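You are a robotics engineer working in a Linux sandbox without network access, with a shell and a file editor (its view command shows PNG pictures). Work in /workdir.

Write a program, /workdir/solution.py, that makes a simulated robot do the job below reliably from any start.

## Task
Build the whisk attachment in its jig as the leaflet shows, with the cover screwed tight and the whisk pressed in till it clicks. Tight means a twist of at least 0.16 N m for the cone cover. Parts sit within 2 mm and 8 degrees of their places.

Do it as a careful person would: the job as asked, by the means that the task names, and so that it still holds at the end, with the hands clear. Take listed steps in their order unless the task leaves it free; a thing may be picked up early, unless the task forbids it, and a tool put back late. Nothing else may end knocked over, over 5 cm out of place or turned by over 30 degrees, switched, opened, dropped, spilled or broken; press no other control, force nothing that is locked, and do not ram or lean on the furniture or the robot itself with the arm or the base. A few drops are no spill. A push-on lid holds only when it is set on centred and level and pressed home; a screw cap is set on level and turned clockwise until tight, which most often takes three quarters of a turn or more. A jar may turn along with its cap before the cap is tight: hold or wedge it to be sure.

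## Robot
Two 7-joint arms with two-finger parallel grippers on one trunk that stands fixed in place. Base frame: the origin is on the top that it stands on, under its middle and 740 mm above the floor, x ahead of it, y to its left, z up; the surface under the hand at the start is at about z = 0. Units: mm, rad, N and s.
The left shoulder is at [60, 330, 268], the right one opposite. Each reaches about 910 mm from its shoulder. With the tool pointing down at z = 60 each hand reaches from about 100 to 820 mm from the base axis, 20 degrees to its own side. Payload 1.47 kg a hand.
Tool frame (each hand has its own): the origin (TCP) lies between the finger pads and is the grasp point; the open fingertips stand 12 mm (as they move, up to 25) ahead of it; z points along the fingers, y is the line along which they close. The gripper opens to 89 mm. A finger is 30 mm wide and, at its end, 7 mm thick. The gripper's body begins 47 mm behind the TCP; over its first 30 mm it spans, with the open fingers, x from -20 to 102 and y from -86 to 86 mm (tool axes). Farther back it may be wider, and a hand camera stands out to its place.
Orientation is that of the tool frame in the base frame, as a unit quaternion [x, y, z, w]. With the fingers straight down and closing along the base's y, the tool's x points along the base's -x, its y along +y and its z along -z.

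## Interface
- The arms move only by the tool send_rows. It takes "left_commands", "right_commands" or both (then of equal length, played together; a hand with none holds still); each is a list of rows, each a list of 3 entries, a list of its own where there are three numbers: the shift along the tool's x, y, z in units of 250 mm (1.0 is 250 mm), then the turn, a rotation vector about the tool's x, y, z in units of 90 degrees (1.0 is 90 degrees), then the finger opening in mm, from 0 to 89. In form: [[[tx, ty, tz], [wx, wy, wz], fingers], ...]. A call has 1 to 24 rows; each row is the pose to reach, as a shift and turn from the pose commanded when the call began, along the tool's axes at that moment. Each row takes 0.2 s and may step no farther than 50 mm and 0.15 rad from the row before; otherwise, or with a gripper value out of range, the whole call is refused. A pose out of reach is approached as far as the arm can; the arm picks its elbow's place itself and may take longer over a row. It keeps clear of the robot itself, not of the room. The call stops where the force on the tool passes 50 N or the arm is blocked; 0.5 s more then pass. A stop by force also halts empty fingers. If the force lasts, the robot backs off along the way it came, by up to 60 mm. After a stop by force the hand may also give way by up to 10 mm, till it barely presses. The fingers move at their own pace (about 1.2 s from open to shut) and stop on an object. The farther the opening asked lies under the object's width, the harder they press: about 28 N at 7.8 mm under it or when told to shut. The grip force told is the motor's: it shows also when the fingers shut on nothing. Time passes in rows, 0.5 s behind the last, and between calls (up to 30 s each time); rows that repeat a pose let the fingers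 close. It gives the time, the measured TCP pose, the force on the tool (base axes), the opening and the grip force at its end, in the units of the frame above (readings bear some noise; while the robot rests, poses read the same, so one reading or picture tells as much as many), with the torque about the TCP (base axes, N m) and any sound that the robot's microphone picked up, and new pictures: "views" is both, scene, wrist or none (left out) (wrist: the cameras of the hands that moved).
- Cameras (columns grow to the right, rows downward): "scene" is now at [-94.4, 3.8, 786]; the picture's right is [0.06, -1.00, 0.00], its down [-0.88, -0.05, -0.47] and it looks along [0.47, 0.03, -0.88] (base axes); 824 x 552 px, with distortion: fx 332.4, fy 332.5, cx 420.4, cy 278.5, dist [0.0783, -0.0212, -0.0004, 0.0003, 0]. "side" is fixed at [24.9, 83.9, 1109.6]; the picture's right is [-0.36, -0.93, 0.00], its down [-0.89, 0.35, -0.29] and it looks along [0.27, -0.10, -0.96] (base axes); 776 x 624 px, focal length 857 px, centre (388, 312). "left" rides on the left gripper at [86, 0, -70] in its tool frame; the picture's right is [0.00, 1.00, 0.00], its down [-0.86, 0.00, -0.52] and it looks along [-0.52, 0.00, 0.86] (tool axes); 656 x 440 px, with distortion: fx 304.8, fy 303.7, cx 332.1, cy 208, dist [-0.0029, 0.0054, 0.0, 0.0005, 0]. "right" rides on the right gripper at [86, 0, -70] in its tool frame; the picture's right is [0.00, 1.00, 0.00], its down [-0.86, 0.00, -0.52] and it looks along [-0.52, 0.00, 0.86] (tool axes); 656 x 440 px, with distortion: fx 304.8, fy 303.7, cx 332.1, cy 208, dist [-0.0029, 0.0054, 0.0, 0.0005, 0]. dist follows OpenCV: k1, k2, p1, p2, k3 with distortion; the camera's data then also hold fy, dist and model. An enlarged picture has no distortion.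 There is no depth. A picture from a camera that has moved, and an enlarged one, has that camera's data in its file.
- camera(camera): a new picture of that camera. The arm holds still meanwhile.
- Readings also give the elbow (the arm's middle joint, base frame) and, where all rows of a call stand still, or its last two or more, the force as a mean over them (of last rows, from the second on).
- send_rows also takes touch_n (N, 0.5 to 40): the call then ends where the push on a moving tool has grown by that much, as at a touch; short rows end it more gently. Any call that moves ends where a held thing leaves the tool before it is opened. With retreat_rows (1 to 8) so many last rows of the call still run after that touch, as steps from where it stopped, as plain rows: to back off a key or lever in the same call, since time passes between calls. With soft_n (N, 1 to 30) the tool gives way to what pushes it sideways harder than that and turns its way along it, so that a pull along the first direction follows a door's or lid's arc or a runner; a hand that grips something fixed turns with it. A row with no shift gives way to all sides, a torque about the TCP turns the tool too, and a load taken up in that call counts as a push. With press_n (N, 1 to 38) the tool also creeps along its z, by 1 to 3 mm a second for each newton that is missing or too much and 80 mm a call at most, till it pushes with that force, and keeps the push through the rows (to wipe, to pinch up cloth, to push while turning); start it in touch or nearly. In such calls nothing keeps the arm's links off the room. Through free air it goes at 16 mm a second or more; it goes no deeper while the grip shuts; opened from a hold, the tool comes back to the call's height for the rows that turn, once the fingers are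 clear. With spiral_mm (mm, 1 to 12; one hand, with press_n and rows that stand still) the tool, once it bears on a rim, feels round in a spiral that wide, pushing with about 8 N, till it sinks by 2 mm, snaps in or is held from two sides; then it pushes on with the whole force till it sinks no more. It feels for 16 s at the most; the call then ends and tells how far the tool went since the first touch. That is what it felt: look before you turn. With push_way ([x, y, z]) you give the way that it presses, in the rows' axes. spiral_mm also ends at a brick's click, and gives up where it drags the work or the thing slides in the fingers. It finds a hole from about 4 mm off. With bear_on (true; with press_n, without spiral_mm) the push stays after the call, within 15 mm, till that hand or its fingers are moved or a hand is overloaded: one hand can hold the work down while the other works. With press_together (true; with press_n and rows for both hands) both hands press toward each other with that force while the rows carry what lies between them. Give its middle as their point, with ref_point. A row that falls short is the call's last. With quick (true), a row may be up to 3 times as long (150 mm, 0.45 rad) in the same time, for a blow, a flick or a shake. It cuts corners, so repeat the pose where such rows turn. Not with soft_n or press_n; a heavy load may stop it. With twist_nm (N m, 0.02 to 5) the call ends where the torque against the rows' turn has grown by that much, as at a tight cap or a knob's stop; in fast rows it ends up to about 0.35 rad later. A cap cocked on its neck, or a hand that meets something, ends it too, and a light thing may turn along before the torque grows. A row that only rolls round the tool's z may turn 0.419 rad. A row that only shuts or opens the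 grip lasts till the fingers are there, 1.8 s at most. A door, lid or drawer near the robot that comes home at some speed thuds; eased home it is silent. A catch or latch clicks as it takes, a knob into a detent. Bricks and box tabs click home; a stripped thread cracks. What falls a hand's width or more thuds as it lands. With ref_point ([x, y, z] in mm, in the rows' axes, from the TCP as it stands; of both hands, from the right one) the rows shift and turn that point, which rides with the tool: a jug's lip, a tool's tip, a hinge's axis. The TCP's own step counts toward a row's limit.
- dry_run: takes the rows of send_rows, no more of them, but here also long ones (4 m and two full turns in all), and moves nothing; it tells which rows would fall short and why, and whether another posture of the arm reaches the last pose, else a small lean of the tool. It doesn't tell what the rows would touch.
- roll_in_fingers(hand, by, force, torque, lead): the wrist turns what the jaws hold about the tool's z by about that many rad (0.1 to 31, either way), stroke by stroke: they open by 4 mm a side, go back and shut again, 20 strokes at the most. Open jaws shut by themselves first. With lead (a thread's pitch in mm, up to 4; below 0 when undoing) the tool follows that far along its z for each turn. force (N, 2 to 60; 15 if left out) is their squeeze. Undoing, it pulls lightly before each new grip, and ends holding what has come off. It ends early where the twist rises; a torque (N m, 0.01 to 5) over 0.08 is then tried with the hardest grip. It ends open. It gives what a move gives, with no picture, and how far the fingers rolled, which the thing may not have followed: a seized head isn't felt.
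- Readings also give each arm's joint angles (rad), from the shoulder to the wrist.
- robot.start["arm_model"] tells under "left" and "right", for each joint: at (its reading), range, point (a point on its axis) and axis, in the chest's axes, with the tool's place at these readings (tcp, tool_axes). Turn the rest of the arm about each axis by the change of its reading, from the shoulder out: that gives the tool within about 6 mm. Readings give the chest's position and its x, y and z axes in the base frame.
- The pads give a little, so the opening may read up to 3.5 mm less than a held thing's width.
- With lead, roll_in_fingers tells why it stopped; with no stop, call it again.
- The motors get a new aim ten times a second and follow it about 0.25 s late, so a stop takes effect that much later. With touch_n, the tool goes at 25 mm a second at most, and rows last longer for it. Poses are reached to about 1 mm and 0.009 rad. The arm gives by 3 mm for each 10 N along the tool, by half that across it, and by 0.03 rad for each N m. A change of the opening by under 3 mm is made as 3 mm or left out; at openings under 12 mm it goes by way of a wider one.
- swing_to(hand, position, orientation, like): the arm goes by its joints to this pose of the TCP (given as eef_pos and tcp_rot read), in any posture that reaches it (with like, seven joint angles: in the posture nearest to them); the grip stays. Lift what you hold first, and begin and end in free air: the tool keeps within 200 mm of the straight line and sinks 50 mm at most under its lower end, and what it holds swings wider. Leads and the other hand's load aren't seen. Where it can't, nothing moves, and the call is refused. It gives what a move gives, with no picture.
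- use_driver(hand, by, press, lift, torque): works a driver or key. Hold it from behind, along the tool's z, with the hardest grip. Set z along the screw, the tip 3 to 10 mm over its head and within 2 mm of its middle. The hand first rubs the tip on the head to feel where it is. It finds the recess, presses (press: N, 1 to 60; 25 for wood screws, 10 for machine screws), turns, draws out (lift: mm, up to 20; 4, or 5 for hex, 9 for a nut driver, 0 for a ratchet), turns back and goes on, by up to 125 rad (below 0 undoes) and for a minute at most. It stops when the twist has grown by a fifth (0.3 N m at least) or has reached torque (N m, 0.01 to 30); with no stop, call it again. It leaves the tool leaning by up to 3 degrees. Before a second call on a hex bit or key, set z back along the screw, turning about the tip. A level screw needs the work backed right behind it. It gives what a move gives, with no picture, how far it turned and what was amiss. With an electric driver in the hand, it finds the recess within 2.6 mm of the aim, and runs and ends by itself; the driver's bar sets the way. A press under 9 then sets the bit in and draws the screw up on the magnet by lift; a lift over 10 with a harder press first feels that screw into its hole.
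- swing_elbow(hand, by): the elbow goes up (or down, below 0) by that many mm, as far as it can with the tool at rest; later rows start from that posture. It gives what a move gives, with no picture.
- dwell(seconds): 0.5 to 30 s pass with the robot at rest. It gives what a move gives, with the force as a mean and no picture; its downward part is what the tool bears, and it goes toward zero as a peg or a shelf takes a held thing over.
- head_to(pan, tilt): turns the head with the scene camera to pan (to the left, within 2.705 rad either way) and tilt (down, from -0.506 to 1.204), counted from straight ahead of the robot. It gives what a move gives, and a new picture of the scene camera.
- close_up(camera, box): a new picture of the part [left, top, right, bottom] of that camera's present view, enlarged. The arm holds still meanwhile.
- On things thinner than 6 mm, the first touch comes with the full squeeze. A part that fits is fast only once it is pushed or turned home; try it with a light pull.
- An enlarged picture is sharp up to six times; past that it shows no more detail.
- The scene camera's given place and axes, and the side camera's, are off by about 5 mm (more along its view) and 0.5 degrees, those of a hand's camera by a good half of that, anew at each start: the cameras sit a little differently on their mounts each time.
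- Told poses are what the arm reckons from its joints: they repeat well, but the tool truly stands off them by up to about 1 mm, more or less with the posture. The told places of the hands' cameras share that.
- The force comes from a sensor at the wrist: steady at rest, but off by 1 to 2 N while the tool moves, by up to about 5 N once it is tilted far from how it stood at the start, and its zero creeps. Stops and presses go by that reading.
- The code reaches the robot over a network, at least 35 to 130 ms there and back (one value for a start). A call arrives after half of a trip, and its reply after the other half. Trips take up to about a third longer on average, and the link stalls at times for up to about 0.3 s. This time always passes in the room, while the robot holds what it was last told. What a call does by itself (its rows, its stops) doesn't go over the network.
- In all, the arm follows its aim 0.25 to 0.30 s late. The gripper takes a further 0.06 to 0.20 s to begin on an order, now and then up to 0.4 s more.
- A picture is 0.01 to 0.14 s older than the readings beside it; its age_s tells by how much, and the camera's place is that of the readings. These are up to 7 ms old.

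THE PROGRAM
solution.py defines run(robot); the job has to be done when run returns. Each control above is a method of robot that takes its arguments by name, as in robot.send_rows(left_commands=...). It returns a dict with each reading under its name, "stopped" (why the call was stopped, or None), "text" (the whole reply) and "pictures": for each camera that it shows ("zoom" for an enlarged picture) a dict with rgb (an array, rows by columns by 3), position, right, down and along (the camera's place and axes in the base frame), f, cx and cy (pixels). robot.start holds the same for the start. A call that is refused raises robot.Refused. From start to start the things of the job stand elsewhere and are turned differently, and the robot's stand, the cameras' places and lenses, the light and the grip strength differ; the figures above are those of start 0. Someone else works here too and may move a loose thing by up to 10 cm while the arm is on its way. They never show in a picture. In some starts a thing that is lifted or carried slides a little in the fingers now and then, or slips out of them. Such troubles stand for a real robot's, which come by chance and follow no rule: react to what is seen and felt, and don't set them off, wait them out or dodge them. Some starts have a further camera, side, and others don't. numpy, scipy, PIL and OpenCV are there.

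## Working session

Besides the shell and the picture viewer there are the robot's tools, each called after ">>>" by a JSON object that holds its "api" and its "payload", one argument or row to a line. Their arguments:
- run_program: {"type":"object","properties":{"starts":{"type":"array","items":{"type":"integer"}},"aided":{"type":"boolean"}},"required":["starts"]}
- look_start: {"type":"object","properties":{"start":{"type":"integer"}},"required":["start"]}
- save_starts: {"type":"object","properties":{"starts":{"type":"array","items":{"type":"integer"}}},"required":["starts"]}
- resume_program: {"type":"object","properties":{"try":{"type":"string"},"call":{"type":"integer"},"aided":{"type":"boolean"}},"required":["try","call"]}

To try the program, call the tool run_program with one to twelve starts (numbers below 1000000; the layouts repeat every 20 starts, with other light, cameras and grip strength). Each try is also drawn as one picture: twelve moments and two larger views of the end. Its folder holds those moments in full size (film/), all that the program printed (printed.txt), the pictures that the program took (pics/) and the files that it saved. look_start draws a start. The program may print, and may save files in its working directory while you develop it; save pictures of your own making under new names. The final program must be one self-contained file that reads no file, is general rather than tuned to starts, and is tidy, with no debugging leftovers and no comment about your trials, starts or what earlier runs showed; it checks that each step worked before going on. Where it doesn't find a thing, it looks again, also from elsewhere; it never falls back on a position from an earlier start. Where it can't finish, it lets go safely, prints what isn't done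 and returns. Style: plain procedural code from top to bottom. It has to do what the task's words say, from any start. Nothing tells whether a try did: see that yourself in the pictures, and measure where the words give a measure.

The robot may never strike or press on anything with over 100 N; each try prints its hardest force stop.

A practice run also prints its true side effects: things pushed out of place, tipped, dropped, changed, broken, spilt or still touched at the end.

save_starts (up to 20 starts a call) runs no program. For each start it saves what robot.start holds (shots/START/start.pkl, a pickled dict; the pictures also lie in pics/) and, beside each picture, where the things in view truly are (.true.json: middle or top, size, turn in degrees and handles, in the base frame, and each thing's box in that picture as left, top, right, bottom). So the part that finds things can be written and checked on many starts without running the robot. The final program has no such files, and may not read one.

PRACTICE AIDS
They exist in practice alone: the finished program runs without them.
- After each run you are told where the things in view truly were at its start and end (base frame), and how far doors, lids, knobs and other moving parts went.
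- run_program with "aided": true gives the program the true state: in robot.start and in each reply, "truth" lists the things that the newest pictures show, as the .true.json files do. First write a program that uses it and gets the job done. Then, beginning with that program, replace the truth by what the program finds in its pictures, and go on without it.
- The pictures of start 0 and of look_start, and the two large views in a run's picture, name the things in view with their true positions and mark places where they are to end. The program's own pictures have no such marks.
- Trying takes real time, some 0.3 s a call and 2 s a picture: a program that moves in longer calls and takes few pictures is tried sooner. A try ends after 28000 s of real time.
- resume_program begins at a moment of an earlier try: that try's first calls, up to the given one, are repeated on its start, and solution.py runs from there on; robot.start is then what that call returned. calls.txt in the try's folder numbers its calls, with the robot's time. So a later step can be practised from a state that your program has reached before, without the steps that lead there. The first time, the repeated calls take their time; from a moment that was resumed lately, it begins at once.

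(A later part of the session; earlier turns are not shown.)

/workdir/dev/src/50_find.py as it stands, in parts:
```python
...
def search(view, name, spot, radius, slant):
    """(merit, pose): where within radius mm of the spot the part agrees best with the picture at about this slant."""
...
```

```bash
cd /workdir; cp -r dev/src dev/src_bak12; for s in 223 247 250 254; do echo "=== $s"; grep -B7 -A1 "TROUBLE" runs/055_start$s/log.txt | cut -c1-230; grep NOTED runs/055_start$s/log.txt | cut -c1-330; done
```

```text
=== 223
[103]   fit 42 carrier 265.9 -163.1 12.2 y-27.7 t39.6 s 0.13
[103]   fit 43 carrier 265.7 -162.9 12.4 y-27.4 t39.4 s 0.15
[103]   fit 44 carrier 264.5 -188.6 24.7 y76.1 t114.9 s 0.18
[103]   fit 45 carrier 264.1 -187.8 25.7 y77.7 t114.2 s 0.21
[103]   fit 46 carrier 251.0 -171.0 17.5 y33.7 t85.0 s 0.25
[103]   fit 47 carrier 251.1 -170.8 17.6 y33.7 t83.2 s 0.21
[103]   fit 48 carrier 259.7 -149.7 0.0 y-142.3 t0.7 s 0.11
[103] TROUBLE the carrier isn't where it was seen
[103] MARK trouble
--
[261] send r 497.6 259.9 -124.6 37.6 y-26.2 l0.1 F -0.2 -0.2 0.2 T 0.0 q 1.8 -0.3 -1.1 2.9 -0.6 0.5 -1.5 g 0.1 w 35.5  
[262] send r 498.9 259.3 -125.6 26.6 y-26.2 l-0.1 F -0.1 0.0 0.3 T 0.0 q 1.8 -0.3 -1.1 2.9 -0.6 0.4 -1.5 g 0.1 w 35.5 touch=4 
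[263] send r 500.2 259.2 -124.1 24.6 y-26.2 l0.1 F -0.4 0.0 0.6 T 0.03 q 1.8 -0.2 -1.2 2.9 -0.5 0.4 -1.5 g 0.1 w 35.5 touch=3 stopped in row 3 (right hand): TOUCH
[264] send r 501.2 259.6 -124.5 27.0 y-26.2 l0.1 F 0.0 0.0 -0.1 T 0.01 q 1.8 -0.2 -1.1 2.9 -0.6 0.4 -1.5 g 0.0 w 35.5  
[265] send r 502.9 259.6 -124.5 26.9 y-26.2 l0.1 F -0.1 0.0 -0.1 T 0.02 q 1.8 -0.2 -1.1 2.9 -0.6 0.4 -1.5 g 28.0 w 21.3  
[265] >> line_up right 0
[266] send r 504.2 293.2 -58.0 112.9 y-21.6 l-0.1 F -0.1 0.0 0.0 T 0.0 q 1.9 -0.3 -1.0 2.6 -0.4 0.8 -1.6 g 22.9 w 0.0  stopped in row 5 (right hand): the held thing left the tool; the commanded pose is now the measured one
[266] TROUBLE the bearing slipped out of the fingers
[266] MARK trouble
[33] NOTED 16s whisk 245 59 T87; cover 98 53; cup 150 206; spindle 255 153; ring gear 290 234; bearing 136 -261; sun pinion 188 -12; planet 336 118; carrier 271 -147; bush 355 203; planet 200 41; seal 376 295; planet 215 -173; spacer 380 -15 MISSING []
[115] NOTED 89s whisk 208 -101 T83; cover 98 53; spindle 255 153; ring gear 290 234; bearing 136 -261; planet 336 118; seal 376 295; planet 200 41; planet 213 -176; spacer 380 -15; carrier 242 -172 T180 MISSING []
[277] NOTED 5s whisk 208 -101 T83; cover 98 53; bearing 267 -109; seal 376 295 MISSING []
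=== 247
[64] >> take sun pinion
[65] send l 121.0 330.7 461.6 319.3 y74.6 l0.2 F -0.2 0.2 -0.1 T -0.01 q -0.3 -0.6 -0.1 2.3 -0.1 1.4 -2.2 g 0.1 w 28.4  
[66] send l 121.8 330.6 460.3 318.8 y74.5 l0.2 F -0.3 0.3 -0.1 T -0.01 q -0.3 -0.6 -0.1 2.3 -0.1 1.4 -2.2 g 0.0 w 28.4  
[67] dry every row is in reach
[68] send r 126.9 151.9 -161.4 113.3 y-118.6 l-7.6 F 0.3 -0.2 -0.4 T -0.01 q 0.4 -1.0 0.7 3.0 0.6 1.2 -0.5 g 0.1 w 28.4  
[69] send r 128.9 85.1 -236.4 99.7 y-105.6 l-28.8 F 0.1 0.1 -0.3 T -0.02 q 0.6 -1.0 0.8 3.0 0.5 1.5 -0.5 g 0.1 w 28.4  right hand out of reach, approached as far as the arm can: row 7 (row 7: the arm would meet the robot's body; s
[70] send r 129.7 85.2 -236.0 99.9 y-105.7 l-28.8 F 0.2 0.0 -0.4 T -0.03 q 0.6 -1.0 0.8 3.0 0.5 1.5 -0.5 g 0.1 w 28.4  right hand out of reach, approached as far as the arm can: row 1 (row 1: the arm would meet the robot's body; s
[70] TROUBLE the arm didn't get to its place
[70] MARK trouble
--
[88] send r 175.9 86.9 -230.7 63.5 y-105.3 l-40.5 F 0.2 0.2 -0.2 T -0.03 q 0.1 -0.8 1.4 2.9 0.6 1.5 -0.6 g 0.1 w 28.4  
[89] send r 178.2 86.9 -230.2 33.1 y-105.4 l-40.2 F 0.5 0.2 -0.2 T -0.05 q 0.1 -0.5 1.4 2.9 0.6 1.2 -0.5 g 0.0 w 28.4 touch=4 
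[90] send r 179.8 86.8 -230.2 33.2 y-105.4 l-40.2 F 0.4 0.2 0.4 T -0.04 q 0.1 -0.5 1.4 2.9 0.6 1.2 -0.5 g 27.4 w 12.8  
[90] >> put_down right
[91] send r 180.8 86.9 -229.9 39.0 y-105.5 l-40.1 F 0.4 0.4 -0.7 T -0.04 q 0.1 -0.6 1.4 2.9 0.5 1.2 -0.5 g 27.5 w 12.8  
[92] dry every row is in reach
[93] send r 182.5 118.8 -133.9 55.9 y-106.9 l-15.4 F 0.1 -0.4 0.0 T -0.02 q 0.3 -0.7 1.2 2.9 0.7 1.1 -0.6 g 22.5 w 0.0  stopped in row 5 (right hand): the held thing left the tool; the commanded pose is now the measured one
[93] TROUBLE the sun pinion slipped out of the fingers
[93] MARK trouble
--
[214] send l 412.3 222.3 -230.7 58.5 y-23.3 l0.0 F -0.2 0.9 -0.3 T -0.01 q 0.9 0.6 0.5 1.7 -0.4 0.9 -2.0 g 0.0 w 27.5  
[215]   srch 81 planet 229.4 -231.3 0.0 y10.0 t0.0 s -0.15
[215]   srch 82 planet 238.4 -222.8 4.0 y5.6 t31.6 s -0.17
[215]   srch 83 planet 239.3 -223.7 6.4 y105.0 t56.8 s -0.05
[215]   srch 84 planet 245.4 -229.5 7.7 y86.3 t87.7 s -0.03
[215]   srch 85 planet 243.0 -218.5 7.9 y-93.8 t91.1 s -0.02
[215]   fit 86 planet 228.6 -231.6 -0.0 y69.3 t0.0 s 0.03
[215] TROUBLE the planet isn't where it was seen
[215] MARK trouble
[29] NOTED 15s whisk 341 -232 T83; cup 142 8; cover 293 279; spindle 212 114; ring gear 405 125; bearing 181 -280; spacer 232 -163; seal 234 -26; carrier 348 413; planet 265 -217; planet 223 -232; planet 416 -77; sun pinion 80 -256; bush 342 182 MISSING []
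[83] NOTED 11s whisk 341 -232 T83; cover 293 279; spindle 212 114; ring gear 405 125; carrier 348 413; spacer 232 -163; bearing 181 -280; seal 234 -26; planet 416 -77; sun pinion 80 -256; planet 265 -217; planet 223 -232 MISSING []
[106] NOTED 52s whisk 341 -232 T83; cover 293 279; spindle 212 114; ring gear 405 125; carrier 348 413; spacer 232 -163; bearing 181 -280; seal 234 -26; planet 416 -77; planet 265 -217; planet 223 -232; sun pinion 92 -215 T81 MISSING []
[228] NOTED 8s whisk 341 -232 T83; cover 293 279; spindle 212 114; ring gear 405 125; spacer 232 -163; seal 234 -26; planet 267 -279; bearing 181 -280 MISSING []
=== 250
[269] >> line_up left 0
[270] send l 494.8 411.5 16.4 125.6 y29.2 l-0.1 F 0.6 -0.1 0.4 T 0.0 q 0.7 0.1 0.1 2.2 -0.0 0.8 -1.9 g 0.1 w 18.4  
[271]   fit 93 seal 411.2 16.7 98.5 y6.5 t0.7 s 0.12
[271]   fit 94 seal 411.2 16.7 98.6 y6.5 t11.4 s 0.09
[271]   fit 95 seal 411.3 16.7 98.6 y6.4 t11.0 s 0.09
[271]   fit 96 seal 410.7 16.5 98.9 y6.5 t26.0 s 0.1
[271]   fit 97 seal 412.6 17.4 98.9 y6.4 t25.3 s 0.13
[271] TROUBLE the seal isn't to be seen in the fingers
[271] MARK trouble
[31] NOTED 15s whisk 322 -92 T83; cup 398 212; cover 294 186; ring gear 170 -4; carrier 210 -88; spindle 214 215; bearing 360 -330; planet 332 106; sun pinion 274 -72; spacer 230 105; planet 385 -240; bush 440 140; seal 350 352; planet 480 51 MISSING []
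[289] NOTED 3s whisk 323 -91 T83; seal 424 183 MISSING []
=== 254
[166] send r 310.5 196.5 -136.9 40.0 y-17.4 l0.0 F -0.2 0.4 0.3 T 0.0 q 0.7 -0.4 0.3 3.1 0.3 0.5 -2.1 g 0.1 w 27.5  
[167] send r 311.5 196.7 -136.9 30.5 y-17.4 l0.0 F -0.4 0.4 0.6 T 0.0 q 0.7 -0.3 0.3 3.1 0.3 0.4 -2.1 g 0.1 w 27.5 touch=4 
[168] send r 313.2 196.2 -137.8 24.8 y-17.4 l0.0 F -0.5 0.4 0.8 T -0.01 q 0.7 -0.3 0.3 3.1 0.3 0.4 -2.1 g 0.1 w 27.5 touch=3 stopped in row 5 (right hand): TOUCH
[169] send r 314.7 195.9 -137.9 30.2 y-17.4 l0.0 F -0.6 0.1 0.2 T -0.01 q 0.7 -0.3 0.3 3.1 0.3 0.4 -2.1 g 0.1 w 27.5  
[170] send r 316.3 195.9 -137.9 30.2 y-17.4 l0.0 F -0.7 0.4 0.1 T -0.01 q 0.7 -0.3 0.3 3.1 0.3 0.4 -2.1 g 25.6 w 12.8  
[170] >> line_up right 0
[171] send r 318.0 266.9 -45.0 93.5 y-13.1 l-0.0 F -0.6 0.3 0.6 T -0.01 q 0.6 -0.2 0.3 2.6 0.1 0.7 -2.0 g 21.4 w 0.0  stopped in row 6 (right hand): the held thing left the tool; the commanded pose is now the measured one
[171] TROUBLE the planet slipped out of the fingers
[171] MARK trouble
[31] NOTED 123s whisk 409 -123 T83; cover 367 284; cup 178 248; spindle 244 117; ring gear 245 334; bush 182 58; bearing 102 -180; spacer 136 51; planet 160 -191; planet 197 -136; seal 352 102; sun pinion 129 -8; carrier 74 52 T89; planet 385 19 T53 MISSING []
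[183] NOTED 9s whisk 410 -397 T83; cover 367 284; spindle 244 117; ring gear 245 334; spacer 136 51; bearing 102 -180; planet 231 -90; planet 160 -191; seal 352 102 MISSING []
```

```bash
cd /workdir; awk -F'[][]' '$2>=33 && $2<=130' runs/055_start223/log.txt | grep -v "srch\|fit " | cut -c1-170 | grep -v "swin\|head" | sed -n '1,22p;62,100p'; echo; awk -F'[][]' '$2>=260 && $2<=280' runs/055_start250/log.txt | cut -c1-200
```

```text
[33] NOTED 16s whisk 245 59 T87; cover 98 53; cup 150 206; spindle 255 153; ring gear 290 234; bearing 136 -261; sun pinion 188 -12; planet 336 118; carrier 271 -147; bus
[33] >> take cup
[34] send r 78.4 328.5 -460.7 319.1 y-74.5 l0.2 F -0.1 0.1 0.0 T 0.01 q -0.2 -0.6 -0.2 2.3 -0.1 1.4 -2.2 g 0.1 w 88.7  
[35] send l 84.5 329.3 128.3 137.7 y160.0 l-0.4 F 0.3 0.0 0.0 T 0.0 q -0.1 -0.4 0.8 2.6 0.4 0.9 -0.0 g 0.0 w 20.3  
[36] send l 86.8 276.2 58.7 96.3 y-179.1 l0.3 F 0.2 -0.3 0.2 T 0.01 q -0.1 -0.4 1.1 2.6 0.5 0.7 0.5 g 0.1 w 20.7  
[38] send l 88.3 274.2 59.8 75.0 y-179.5 l-0.3 F 0.1 0.0 -0.2 T 0.0 q -0.2 -0.3 1.2 2.7 0.4 0.6 0.6 g 0.0 w 20.7  
[39] send l 90.8 274.3 60.7 34.3 y179.9 l0.2 F 0.1 0.0 -0.2 T -0.01 q -0.5 0.0 1.4 2.7 -0.1 0.4 1.0 g 0.1 w 20.7 touch=4 
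[40] send l 92.4 274.3 60.6 34.4 y179.9 l0.1 F 0.3 -0.3 -0.2 T -0.01 q -0.5 0.0 1.4 2.7 -0.1 0.4 1.0 g 28.2 w 14.1  
[40] >> put_down left
[41] send l 93.7 274.3 60.9 50.9 y179.9 l-0.0 F 0.0 0.0 -0.4 T -0.01 q -0.3 -0.2 1.3 2.7 0.3 0.5 0.7 g 27.8 w 14.1  
[42] send l 98.9 247.6 -27.2 70.3 y96.0 l0.1 F 0.0 0.0 0.1 T 0.0 q -0.2 0.2 1.2 2.5 -0.3 0.6 -0.1 g 27.3 w 14.1  
[43] send l 103.7 183.8 -111.6 46.9 y24.3 l4.1 F -0.1 -0.3 -0.1 T 0.0 q 0.1 0.6 1.2 2.2 -0.8 0.8 -0.9 g 27.8 w 14.1  
[44] send l 105.2 184.3 -111.8 41.5 y24.1 l4.8 F -0.2 -0.2 -0.1 T 0.0 q 0.1 0.7 1.1 2.2 -0.8 0.8 -0.9 g 27.8 w 14.1 touch=3 stopped in row 4 (left hand): TOUCH
[45] send l 106.4 184.3 -111.7 41.5 y24.2 l4.3 F -0.1 0.1 0.0 T 0.01 q 0.1 0.7 1.1 2.2 -0.8 0.8 -0.9 g 0.0 w 18.8  
[46] send l 107.2 184.4 -111.6 49.8 y24.2 l4.3 F -0.1 0.2 0.1 T -0.01 q 0.1 0.6 1.2 2.2 -0.8 0.8 -0.9 g 0.1 w 18.8  
[47] send l 108.3 184.3 -111.6 49.6 y24.2 l4.3 F -0.1 0.1 -0.1 T -0.01 q 0.1 0.6 1.2 2.2 -0.8 0.8 -0.9 g 0.0 w 23.6  
[47] MARK 0 fitted
[47] >> take cup
[48] send l 114.3 347.3 438.8 309.0 y72.3 l-0.0 F 0.0 -0.1 -0.5 T 0.0 q -2.1 1.1 2.3 2.3 -0.7 1.8 -1.4 g 0.1 w 23.6  
[49] send l 115.3 330.1 459.6 319.1 y74.5 l-0.0 F -0.1 -0.1 -0.3 T 0.0 q -2.2 1.2 2.4 2.3 -0.7 1.8 -1.5 g 0.1 w 23.6  
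[50] dry every row is in reach
[51] send r 120.6 308.1 100.7 117.0 y-14.4 l0.1 F -0.2 0.0 0.1 T -0.01 q 0.6 0.3 0.5 2.1 -0.2 0.8 -1.7 g 0.0 w 65.9  
[95] send r 190.3 278.7 0.3 83.6 y-18.8 l0.1 F -0.3 0.1 -0.1 T 0.02 q 0.5 0.0 0.5 2.5 -0.0 0.6 -1.8 g 27.7 w 12.7  
[96] send r 192.5 279.7 0.5 63.4 y-18.8 l0.2 F -1.4 0.3 2.7 T 0.02 q 0.5 0.1 0.5 2.5 -0.1 0.6 -1.8 g 28.2 w 12.7 touch=7 
[97] send r 193.7 279.7 0.1 61.6 y-18.8 l-0.0 F -0.3 0.1 0.2 T 0.02 q 0.5 0.1 0.5 2.5 -0.1 0.6 -1.8 g 0.1 w 17.3  
[98] send r 194.6 279.3 0.3 70.2 y-18.8 l0.0 F -0.2 0.0 -0.2 T 0.02 q 0.5 0.1 0.5 2.5 -0.0 0.6 -1.8 g 0.1 w 17.3  
[99] send r 195.6 279.3 0.2 70.1 y-18.8 l0.0 F -0.3 0.1 -0.2 T 0.01 q 0.5 0.1 0.5 2.5 -0.0 0.6 -1.8 g 0.1 w 22.4  
[100] send r 197.3 316.6 -12.4 86.0 y-18.6 l-0.1 F -0.4 0.1 0.2 T 0.01 q 0.5 0.0 0.4 2.5 -0.0 0.6 -1.9 g 0.1 w 22.4  
[101] MARK 3 fitted
[101] >> take carrier
[102] send r 201.5 270.4 -146.8 69.7 y-13.2 l-0.1 F -0.3 0.1 0.2 T 0.02 q 0.5 -0.4 0.3 2.9 0.2 0.6 -2.3 g 0.0 w 50.4  
[103] TROUBLE the carrier isn't where it was seen
[103] MARK trouble
[103] >> survey
[105] send r 221.2 331.5 -459.5 321.1 y-74.3 l0.1 F -0.2 0.2 0.0 T 0.02 q -0.2 -0.6 -0.2 2.3 -0.1 1.4 -2.2 g 0.0 w 50.4  
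[115] NOTED 89s whisk 208 -101 T83; cover 98 53; spindle 255 153; ring gear 290 234; bearing 136 -261; planet 336 118; seal 376 295; planet 200 41; planet 213 -176; space
[115] >> take carrier
[116] dry every row is in reach
[117] send r 266.4 250.7 -157.6 104.8 y-121.0 l-25.9 F -0.2 0.0 0.1 T 0.02 q -0.4 -0.4 1.2 2.6 0.2 1.2 -0.5 g 0.1 w 50.4  
[118] send r 267.7 251.4 -157.0 73.7 y-121.1 l-25.7 F -0.1 0.0 0.5 T 0.02 q -0.5 -0.3 1.3 2.6 0.2 1.1 -0.4 g 0.0 w 50.4  
[120] dry every row is in reach
[121] send r 275.1 248.0 -174.9 68.9 y-14.6 l-0.0 F -0.1 -0.1 0.3 T 0.01 q 0.3 -0.5 0.5 3.0 0.4 0.7 -2.5 g 0.2 w 50.4  
[122] send r 276.1 248.8 -174.6 69.9 y-14.7 l-0.1 F -0.3 -0.1 0.2 T 0.01 q 0.3 -0.5 0.5 3.0 0.4 0.7 -2.5 g 0.1 w 50.4  
[124] send r 277.8 247.9 -176.5 51.0 y-14.8 l0.0 F -0.1 0.0 0.3 T 0.01 q 0.3 -0.4 0.5 3.0 0.4 0.5 -2.5 g 0.0 w 50.4  
[125] send r 279.5 248.8 -175.1 27.1 y-14.3 l-0.0 F -0.2 0.0 0.1 T 0.0 q 0.3 -0.3 0.5 3.0 0.4 0.4 -2.4 g 0.0 w 50.4 touch=4 
[126] send r 281.0 248.9 -174.6 23.1 y-14.7 l0.2 F 0.3 -0.2 0.6 T 0.02 q 0.3 -0.3 0.5 3.0 0.4 0.4 -2.4 g 0.1 w 50.4 touch=3 stopped in row 4 (right hand): TOUCH
[127] send r 282.2 248.4 -174.9 27.2 y-14.7 l-0.0 F -0.1 -0.2 0.1 T 0.01 q 0.3 -0.3 0.5 3.0 0.4 0.4 -2.4 g 0.1 w 50.4  
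[128] send r 283.8 248.4 -174.8 27.3 y-14.7 l-0.0 F 0.1 0.0 0.6 T 0.02 q 0.3 -0.3 0.5 3.0 0.4 0.4 -2.4 g 28.4 w 35.1  
[128] >> line_up right 0
[129] send r 286.7 313.6 -11.9 85.6 y-18.6 l0.3 F -0.2 -0.2 0.0 T 0.0 q 0.2 0.0 0.7 2.5 -0.0 0.7 -1.9 g 27.5 w 35.1  

[260] send l 476.7 359.1 29.7 124.9 y123.9 l-0.2 F 0.6 -0.4 0.4 T 0.0 q 0.4 0.0 0.3 2.4 -0.0 0.8 -0.2 g 0.1 w 67.7  
[261]   fit 91 cover 380.5 -1.1 23.7 y0.0 t1.0 s 0.86
[261] MARK 12 fitted
[261] >> take seal
[262] send l 482.4 356.5 340.7 105.6 y26.8 l-0.2 F 0.6 -0.3 0.4 T 0.0 q 0.2 -0.4 -0.3 2.8 -0.2 0.7 -2.6 g 0.0 w 34.4  
[263] send l 484.1 349.4 352.1 56.0 y22.3 l0.3 F 0.1 -0.2 0.1 T 0.0 q 0.2 -0.2 -0.3 2.9 -0.2 0.5 -2.7 g 0.0 w 34.4  
[264]   srch 92 seal 351.0 354.7 -0.3 y0.0 t0.0 s 1.02
[265] send l 485.3 350.5 354.6 37.4 y22.8 l-0.2 F 0.4 -0.6 0.3 T 0.01 q 0.2 -0.2 -0.3 2.9 -0.1 0.4 -2.7 g 0.1 w 34.4  
[266] send l 486.5 352.1 354.4 27.2 y22.8 l0.2 F 0.4 -0.3 0.4 T 0.0 q 0.2 -0.1 -0.4 2.9 -0.1 0.4 -2.8 g 0.1 w 34.4 touch=4 
[267] send l 487.8 350.4 354.5 24.9 y22.8 l0.2 F 0.2 -0.2 0.6 T 0.0 q 0.2 -0.1 -0.4 2.9 -0.1 0.4 -2.8 g 0.0 w 34.4 touch=3 stopped in row 3 (left hand): TOUCH
[268] send l 488.8 351.3 354.4 26.8 y22.7 l-0.0 F 0.5 -0.4 0.1 T 0.0 q 0.2 -0.1 -0.4 2.9 -0.1 0.4 -2.8 g 0.1 w 34.4  
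[269] send l 490.3 351.4 354.4 26.8 y22.7 l-0.0 F 0.6 -0.7 0.0 T -0.01 q 0.2 -0.1 -0.4 2.9 -0.1 0.4 -2.8 g 1.5 w 19.6  
[269] >> line_up left 0
[270] send l 494.8 411.5 16.4 125.6 y29.2 l-0.1 F 0.6 -0.1 0.4 T 0.0 q 0.7 0.1 0.1 2.2 -0.0 0.8 -1.9 g 0.1 w 18.4  
[271]   fit 93 seal 411.2 16.7 98.5 y6.5 t0.7 s 0.12
[271]   fit 94 seal 411.2 16.7 98.6 y6.5 t11.4 s 0.09
[271]   fit 95 seal 411.3 16.7 98.6 y6.4 t11.0 s 0.09
[271]   fit 96 seal 410.7 16.5 98.9 y6.5 t26.0 s 0.1
[271]   fit 97 seal 412.6 17.4 98.9 y6.4 t25.3 s 0.13
[271] TROUBLE the seal isn't to be seen in the fingers
[271] MARK trouble
[271] >> put_down left
[272] send l 495.8 411.5 16.5 125.5 y29.1 l-0.1 F 0.5 -0.2 0.6 T 0.0 q 0.7 0.1 0.1 2.2 -0.0 0.8 -1.9 g 0.1 w 18.4  
[273] send l 498.3 359.9 125.0 40.9 y60.7 l0.2 F 0.4 -0.4 0.4 T 0.0 q 0.6 0.0 -0.0 2.6 0.0 0.5 -1.5 g 0.0 w 18.4  
[274] send l 500.6 360.3 125.0 25.4 y60.7 l0.2 F 0.3 -0.5 1.0 T 0.01 q 0.6 0.1 -0.0 2.6 0.0 0.4 -1.5 g 0.0 w 18.4 touch=3 stopped in row 8 (left hand): TOUCH
[275] send l 501.9 360.4 125.0 25.4 y60.7 l0.2 F 0.7 -0.6 0.5 T 0.01 q 0.6 0.1 -0.0 2.6 0.0 0.4 -1.5 g 0.0 w 22.3  
[276] send l 502.7 359.9 125.0 33.1 y60.7 l-0.1 F 0.6 -0.3 0.5 T 0.0 q 0.6 0.1 -0.0 2.6 -0.0 0.4 -1.5 g 0.0 w 22.3  
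[277] send l 503.8 359.9 125.0 33.1 y60.7 l-0.1 F 0.7 -0.6 -0.1 T 0.0 q 0.6 0.1 -0.0 2.6 -0.0 0.4 -1.5 g 0.1 w 27.5  
[277] >> survey
[278] send l 507.4 329.4 460.3 320.2 y74.8 l0.2 F 0.6 -1.0 -0.2 T 0.0 q 0.1 -0.7 -0.4 2.3 -0.3 1.5 -2.0 g 0.1 w 27.5  
[279] swin l 509.0 330.5 460.6 319.9 y74.5 l0.2 F 0.5 -0.8 0.3 T 0.0 q 0.8 -1.0 -0.7 2.3 -0.6 1.7 -1.6 g 0.0 w 27.5  
[280] swin r 510.6 330.0 -460.2 319.9 y-74.4 l0.0 F -0.2 0.0 -0.1 T 0.0 q 0.8 -1.0 -0.7 2.3 -0.6 1.7 -1.6 g 0.1 w 30.4  
```

```bash
cd /workdir; grep -n '"seal"' dev/src/10_models.py -A4 | head -20; for d in runs/049_* runs/054_* runs/055_*; do python - $d <<'E'
import sys,re
L=open(sys.argv[1]+'/log.txt').read().split('\n')
for i,l in enumerate(L):
    if '>> take seal' in l:
        j=next((k for k in range(i+1,len(L)) if '>> ' in L[k]),None)
        if j is None: continue
        gw=lambda s:re.search(r'g (\S+) w (\S+)',s).groups() if re.search(r'g (\S+) w (\S+)',s) else None
        nxt=[gw(x) for x in L[j+1:j+6] if gw(x)][:3]
        print(sys.argv[1][5:], [gw(x) for x in L[j-2:j]], L[j][6:22], nxt)
E
done
```

```text
92:    "seal": dict(profile=washer(6.3, 10.5, 8, 0.72, 1.2, 0.75), sides=[1], folds=0, bulk=[(10.5, 8)]),
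93-    "whisk": dict(profile=[(0, 0), (2.5, 0), (2.5, 10), (5.5, 10), (7, 11.5), (7, 43), (5, 45), (0, 45)],
94-                  rims=[1, 4, 5, 6], sides=[1, 4], wires=True, folds=8,
95-                  bulk=[(2.5, 10), (7, 58), (12, 78), (18, 99), (23.5, 145), (17, 159)]),
96-}
--
111:    "seal": dict(usual=(0.85, 0.7), colour=(-0.19, 0.85, -0.07), slants=[0]),
112-    "whisk": dict(usual=0.45),
113-}
114-
115-# width: across the fingers; hold: the fingertips' height on it when it stands; waists: (height, width) where it is
--
129:    "seal": dict(width=21, squeeze=2.2, hold=2, waists=[(4, 21)], seat=75.9, release=82.5),
130-    "whisk": dict(width=14, waists=[(26, 14), (36, 14), (122, 43)], seat=76),
131-}
132-
133-PARTS = {name: dict(shape, **LOOKS[name], **HANDLING[name], radius=max(shape["bulk"])[0], height=shape["bulk"][-1][1])
--
137:         "bearing", "cover", "seal", "whisk"]
138-SMALL_GEARS = ["sun pinion", "planet"]
049_start221 [('0.1', '23.7'), ('3.7', '17.6')] >> line_up right [('2.6', '17.6'), ('3.1', '17.6')]
049_start222 [('0.1', '34.8'), ('1.4', '19.2')] >> put_down left [('1.9', '19.2'), ('1.5', '19.2'), ('0.8', '19.2')]
049_start222 [('0.1', '24.0'), ('2.9', '17.2')] >> line_up left  [('3.1', '17.2'), ('3.2', '17.2')]
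049_start224 [('0.0', '34.9'), ('2.9', '17.6')] >> line_up left  [('2.6', '17.6'), ('2.8', '17.6')]
049_start225 [('0.1', '34.9'), ('3.1', '17.6')] >> line_up left  [('2.9', '17.6'), ('3.2', '17.6')]
049_start226 [('0.1', '34.5'), ('1.7', '19.2')] >> line_up left  [('1.4', '19.2')]
049_start227 [('0.1', '34.6'), ('1.8', '19.2')] >> line_up right [('1.4', '19.2'), ('1.7', '19.2')]
049_start228 [('0.1', '24.0'), ('3.4', '17.2')] >> line_up left  [('3.3', '17.2'), ('3.3', '17.2')]
049_start229 [('0.1', '23.2'), ('3.8', '17.2')] >> line_up right [('3.7', '17.2'), ('3.1', '17.2')]
049_start230 [('0.0', '23.0'), ('2.2', '17.6')] >> line_up left  [('2.5', '17.6')]
049_start231 [('0.0', '34.4'), ('1.5', '19.2')] >> line_up left  [('1.5', '19.2'), ('1.3', '19.2')]
054_start220 [('0.1', '24.0'), ('1.7', '18.8')] >> line_up left  [('1.5', '18.8'), ('1.6', '18.8')]
054_start232 [('0.1', '34.5'), ('1.4', '19.2')] >> line_up right [('1.6', '19.2'), ('1.0', '19.2')]
054_start233 [('0.1', '34.4'), ('1.4', '19.2')] >> line_up right [('1.4', '19.2'), ('1.0', '19.2')]
054_start234 [('0.2', '34.5'), ('1.5', '19.2')] >> line_up left  [('1.5', '19.2'), ('1.8', '19.2')]
054_start235 [('0.0', '35.4'), ('1.3', '19.0')] >> line_up left  [('1.6', '19.0'), ('1.5', '19.0')]
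054_start236 [('0.1', '34.3'), ('1.6', '19.2')] >> line_up left  [('1.4', '19.2')]
054_start237 [('0.0', '34.8'), ('1.2', '19.2')] >> line_up left  [('0.9', '19.2'), ('1.1', '19.2')]
054_start238 [('0.1', '34.9'), ('1.1', '19.1')] >> line_up left  [('1.2', '19.1'), ('1.0', '19.1')]
054_start239 [('0.0', '34.8'), ('2.6', '17.6')] >> line_up right [('2.9', '17.6'), ('2.3', '17.6')]
054_start241 [('0.2', '34.9'), ('1.1', '19.4')] >> line_up right [('1.1', '19.1'), ('1.3', '19.1')]
054_start244 [('0.0', '34.6'), ('1.0', '19.2')] >> line_up left  [('1.1', '19.6'), ('1.2', '19.6')]
055_start223 [('0.0', '34.8'), ('1.2', '19.2')] >> line_up left  [('0.7', '19.2'), ('1.3', '19.2')]
055_start245 [('0.1', '35.2'), ('3.2', '17.7')] >> line_up left  [('2.4', '17.7'), ('3.1', '17.7')]
055_start246 [('0.1', '34.5'), ('1.4', '19.1')] >> line_up left  [('1.3', '19.1'), ('1.1', '19.1')]
055_start247 [('0.1', '34.3'), ('1.8', '19.1')] >> line_up right [('1.3', '19.1'), ('1.8', '19.1')]
055_start248 [('0.1', '34.8'), ('1.0', '19.1')] >> line_up left  [('1.0', '19.1'), ('1.2', '19.1')]
055_start249 [('0.1', '24.6'), ('3.0', '17.6')] >> line_up right [('2.9', '17.2'), ('3.5', '17.2')]
055_start250 [('0.1', '34.4'), ('1.5', '19.6')] >> line_up left  [('0.1', '18.4')]
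055_start250 [('0.0', '34.4'), ('1.6', '19.3')] >> line_up left  [('1.2', '19.3'), ('1.1', '19.3')]
055_start251 [('0.1', '34.3'), ('1.0', '19.2')] >> line_up left  [('1.7', '19.2'), ('1.5', '19.2')]
055_start252 [('0.1', '34.5'), ('1.3', '19.1')] >> line_up right [('1.5', '19.1'), ('1.0', '19.1')]
055_start253 [('0.1', '34.8'), ('1.4', '19.2')] >> line_up right [('1.4', '19.2'), ('1.3', '19.2')]
055_start254 [('0.1', '24.1'), ('2.1', '18.8')] >> line_up left  [('1.7', '18.8'), ('2.2', '18.8')]
055_start255 [('0.1', '35.2'), ('1.6', '19.2')] >> line_up left  [('1.2', '19.2')]
```

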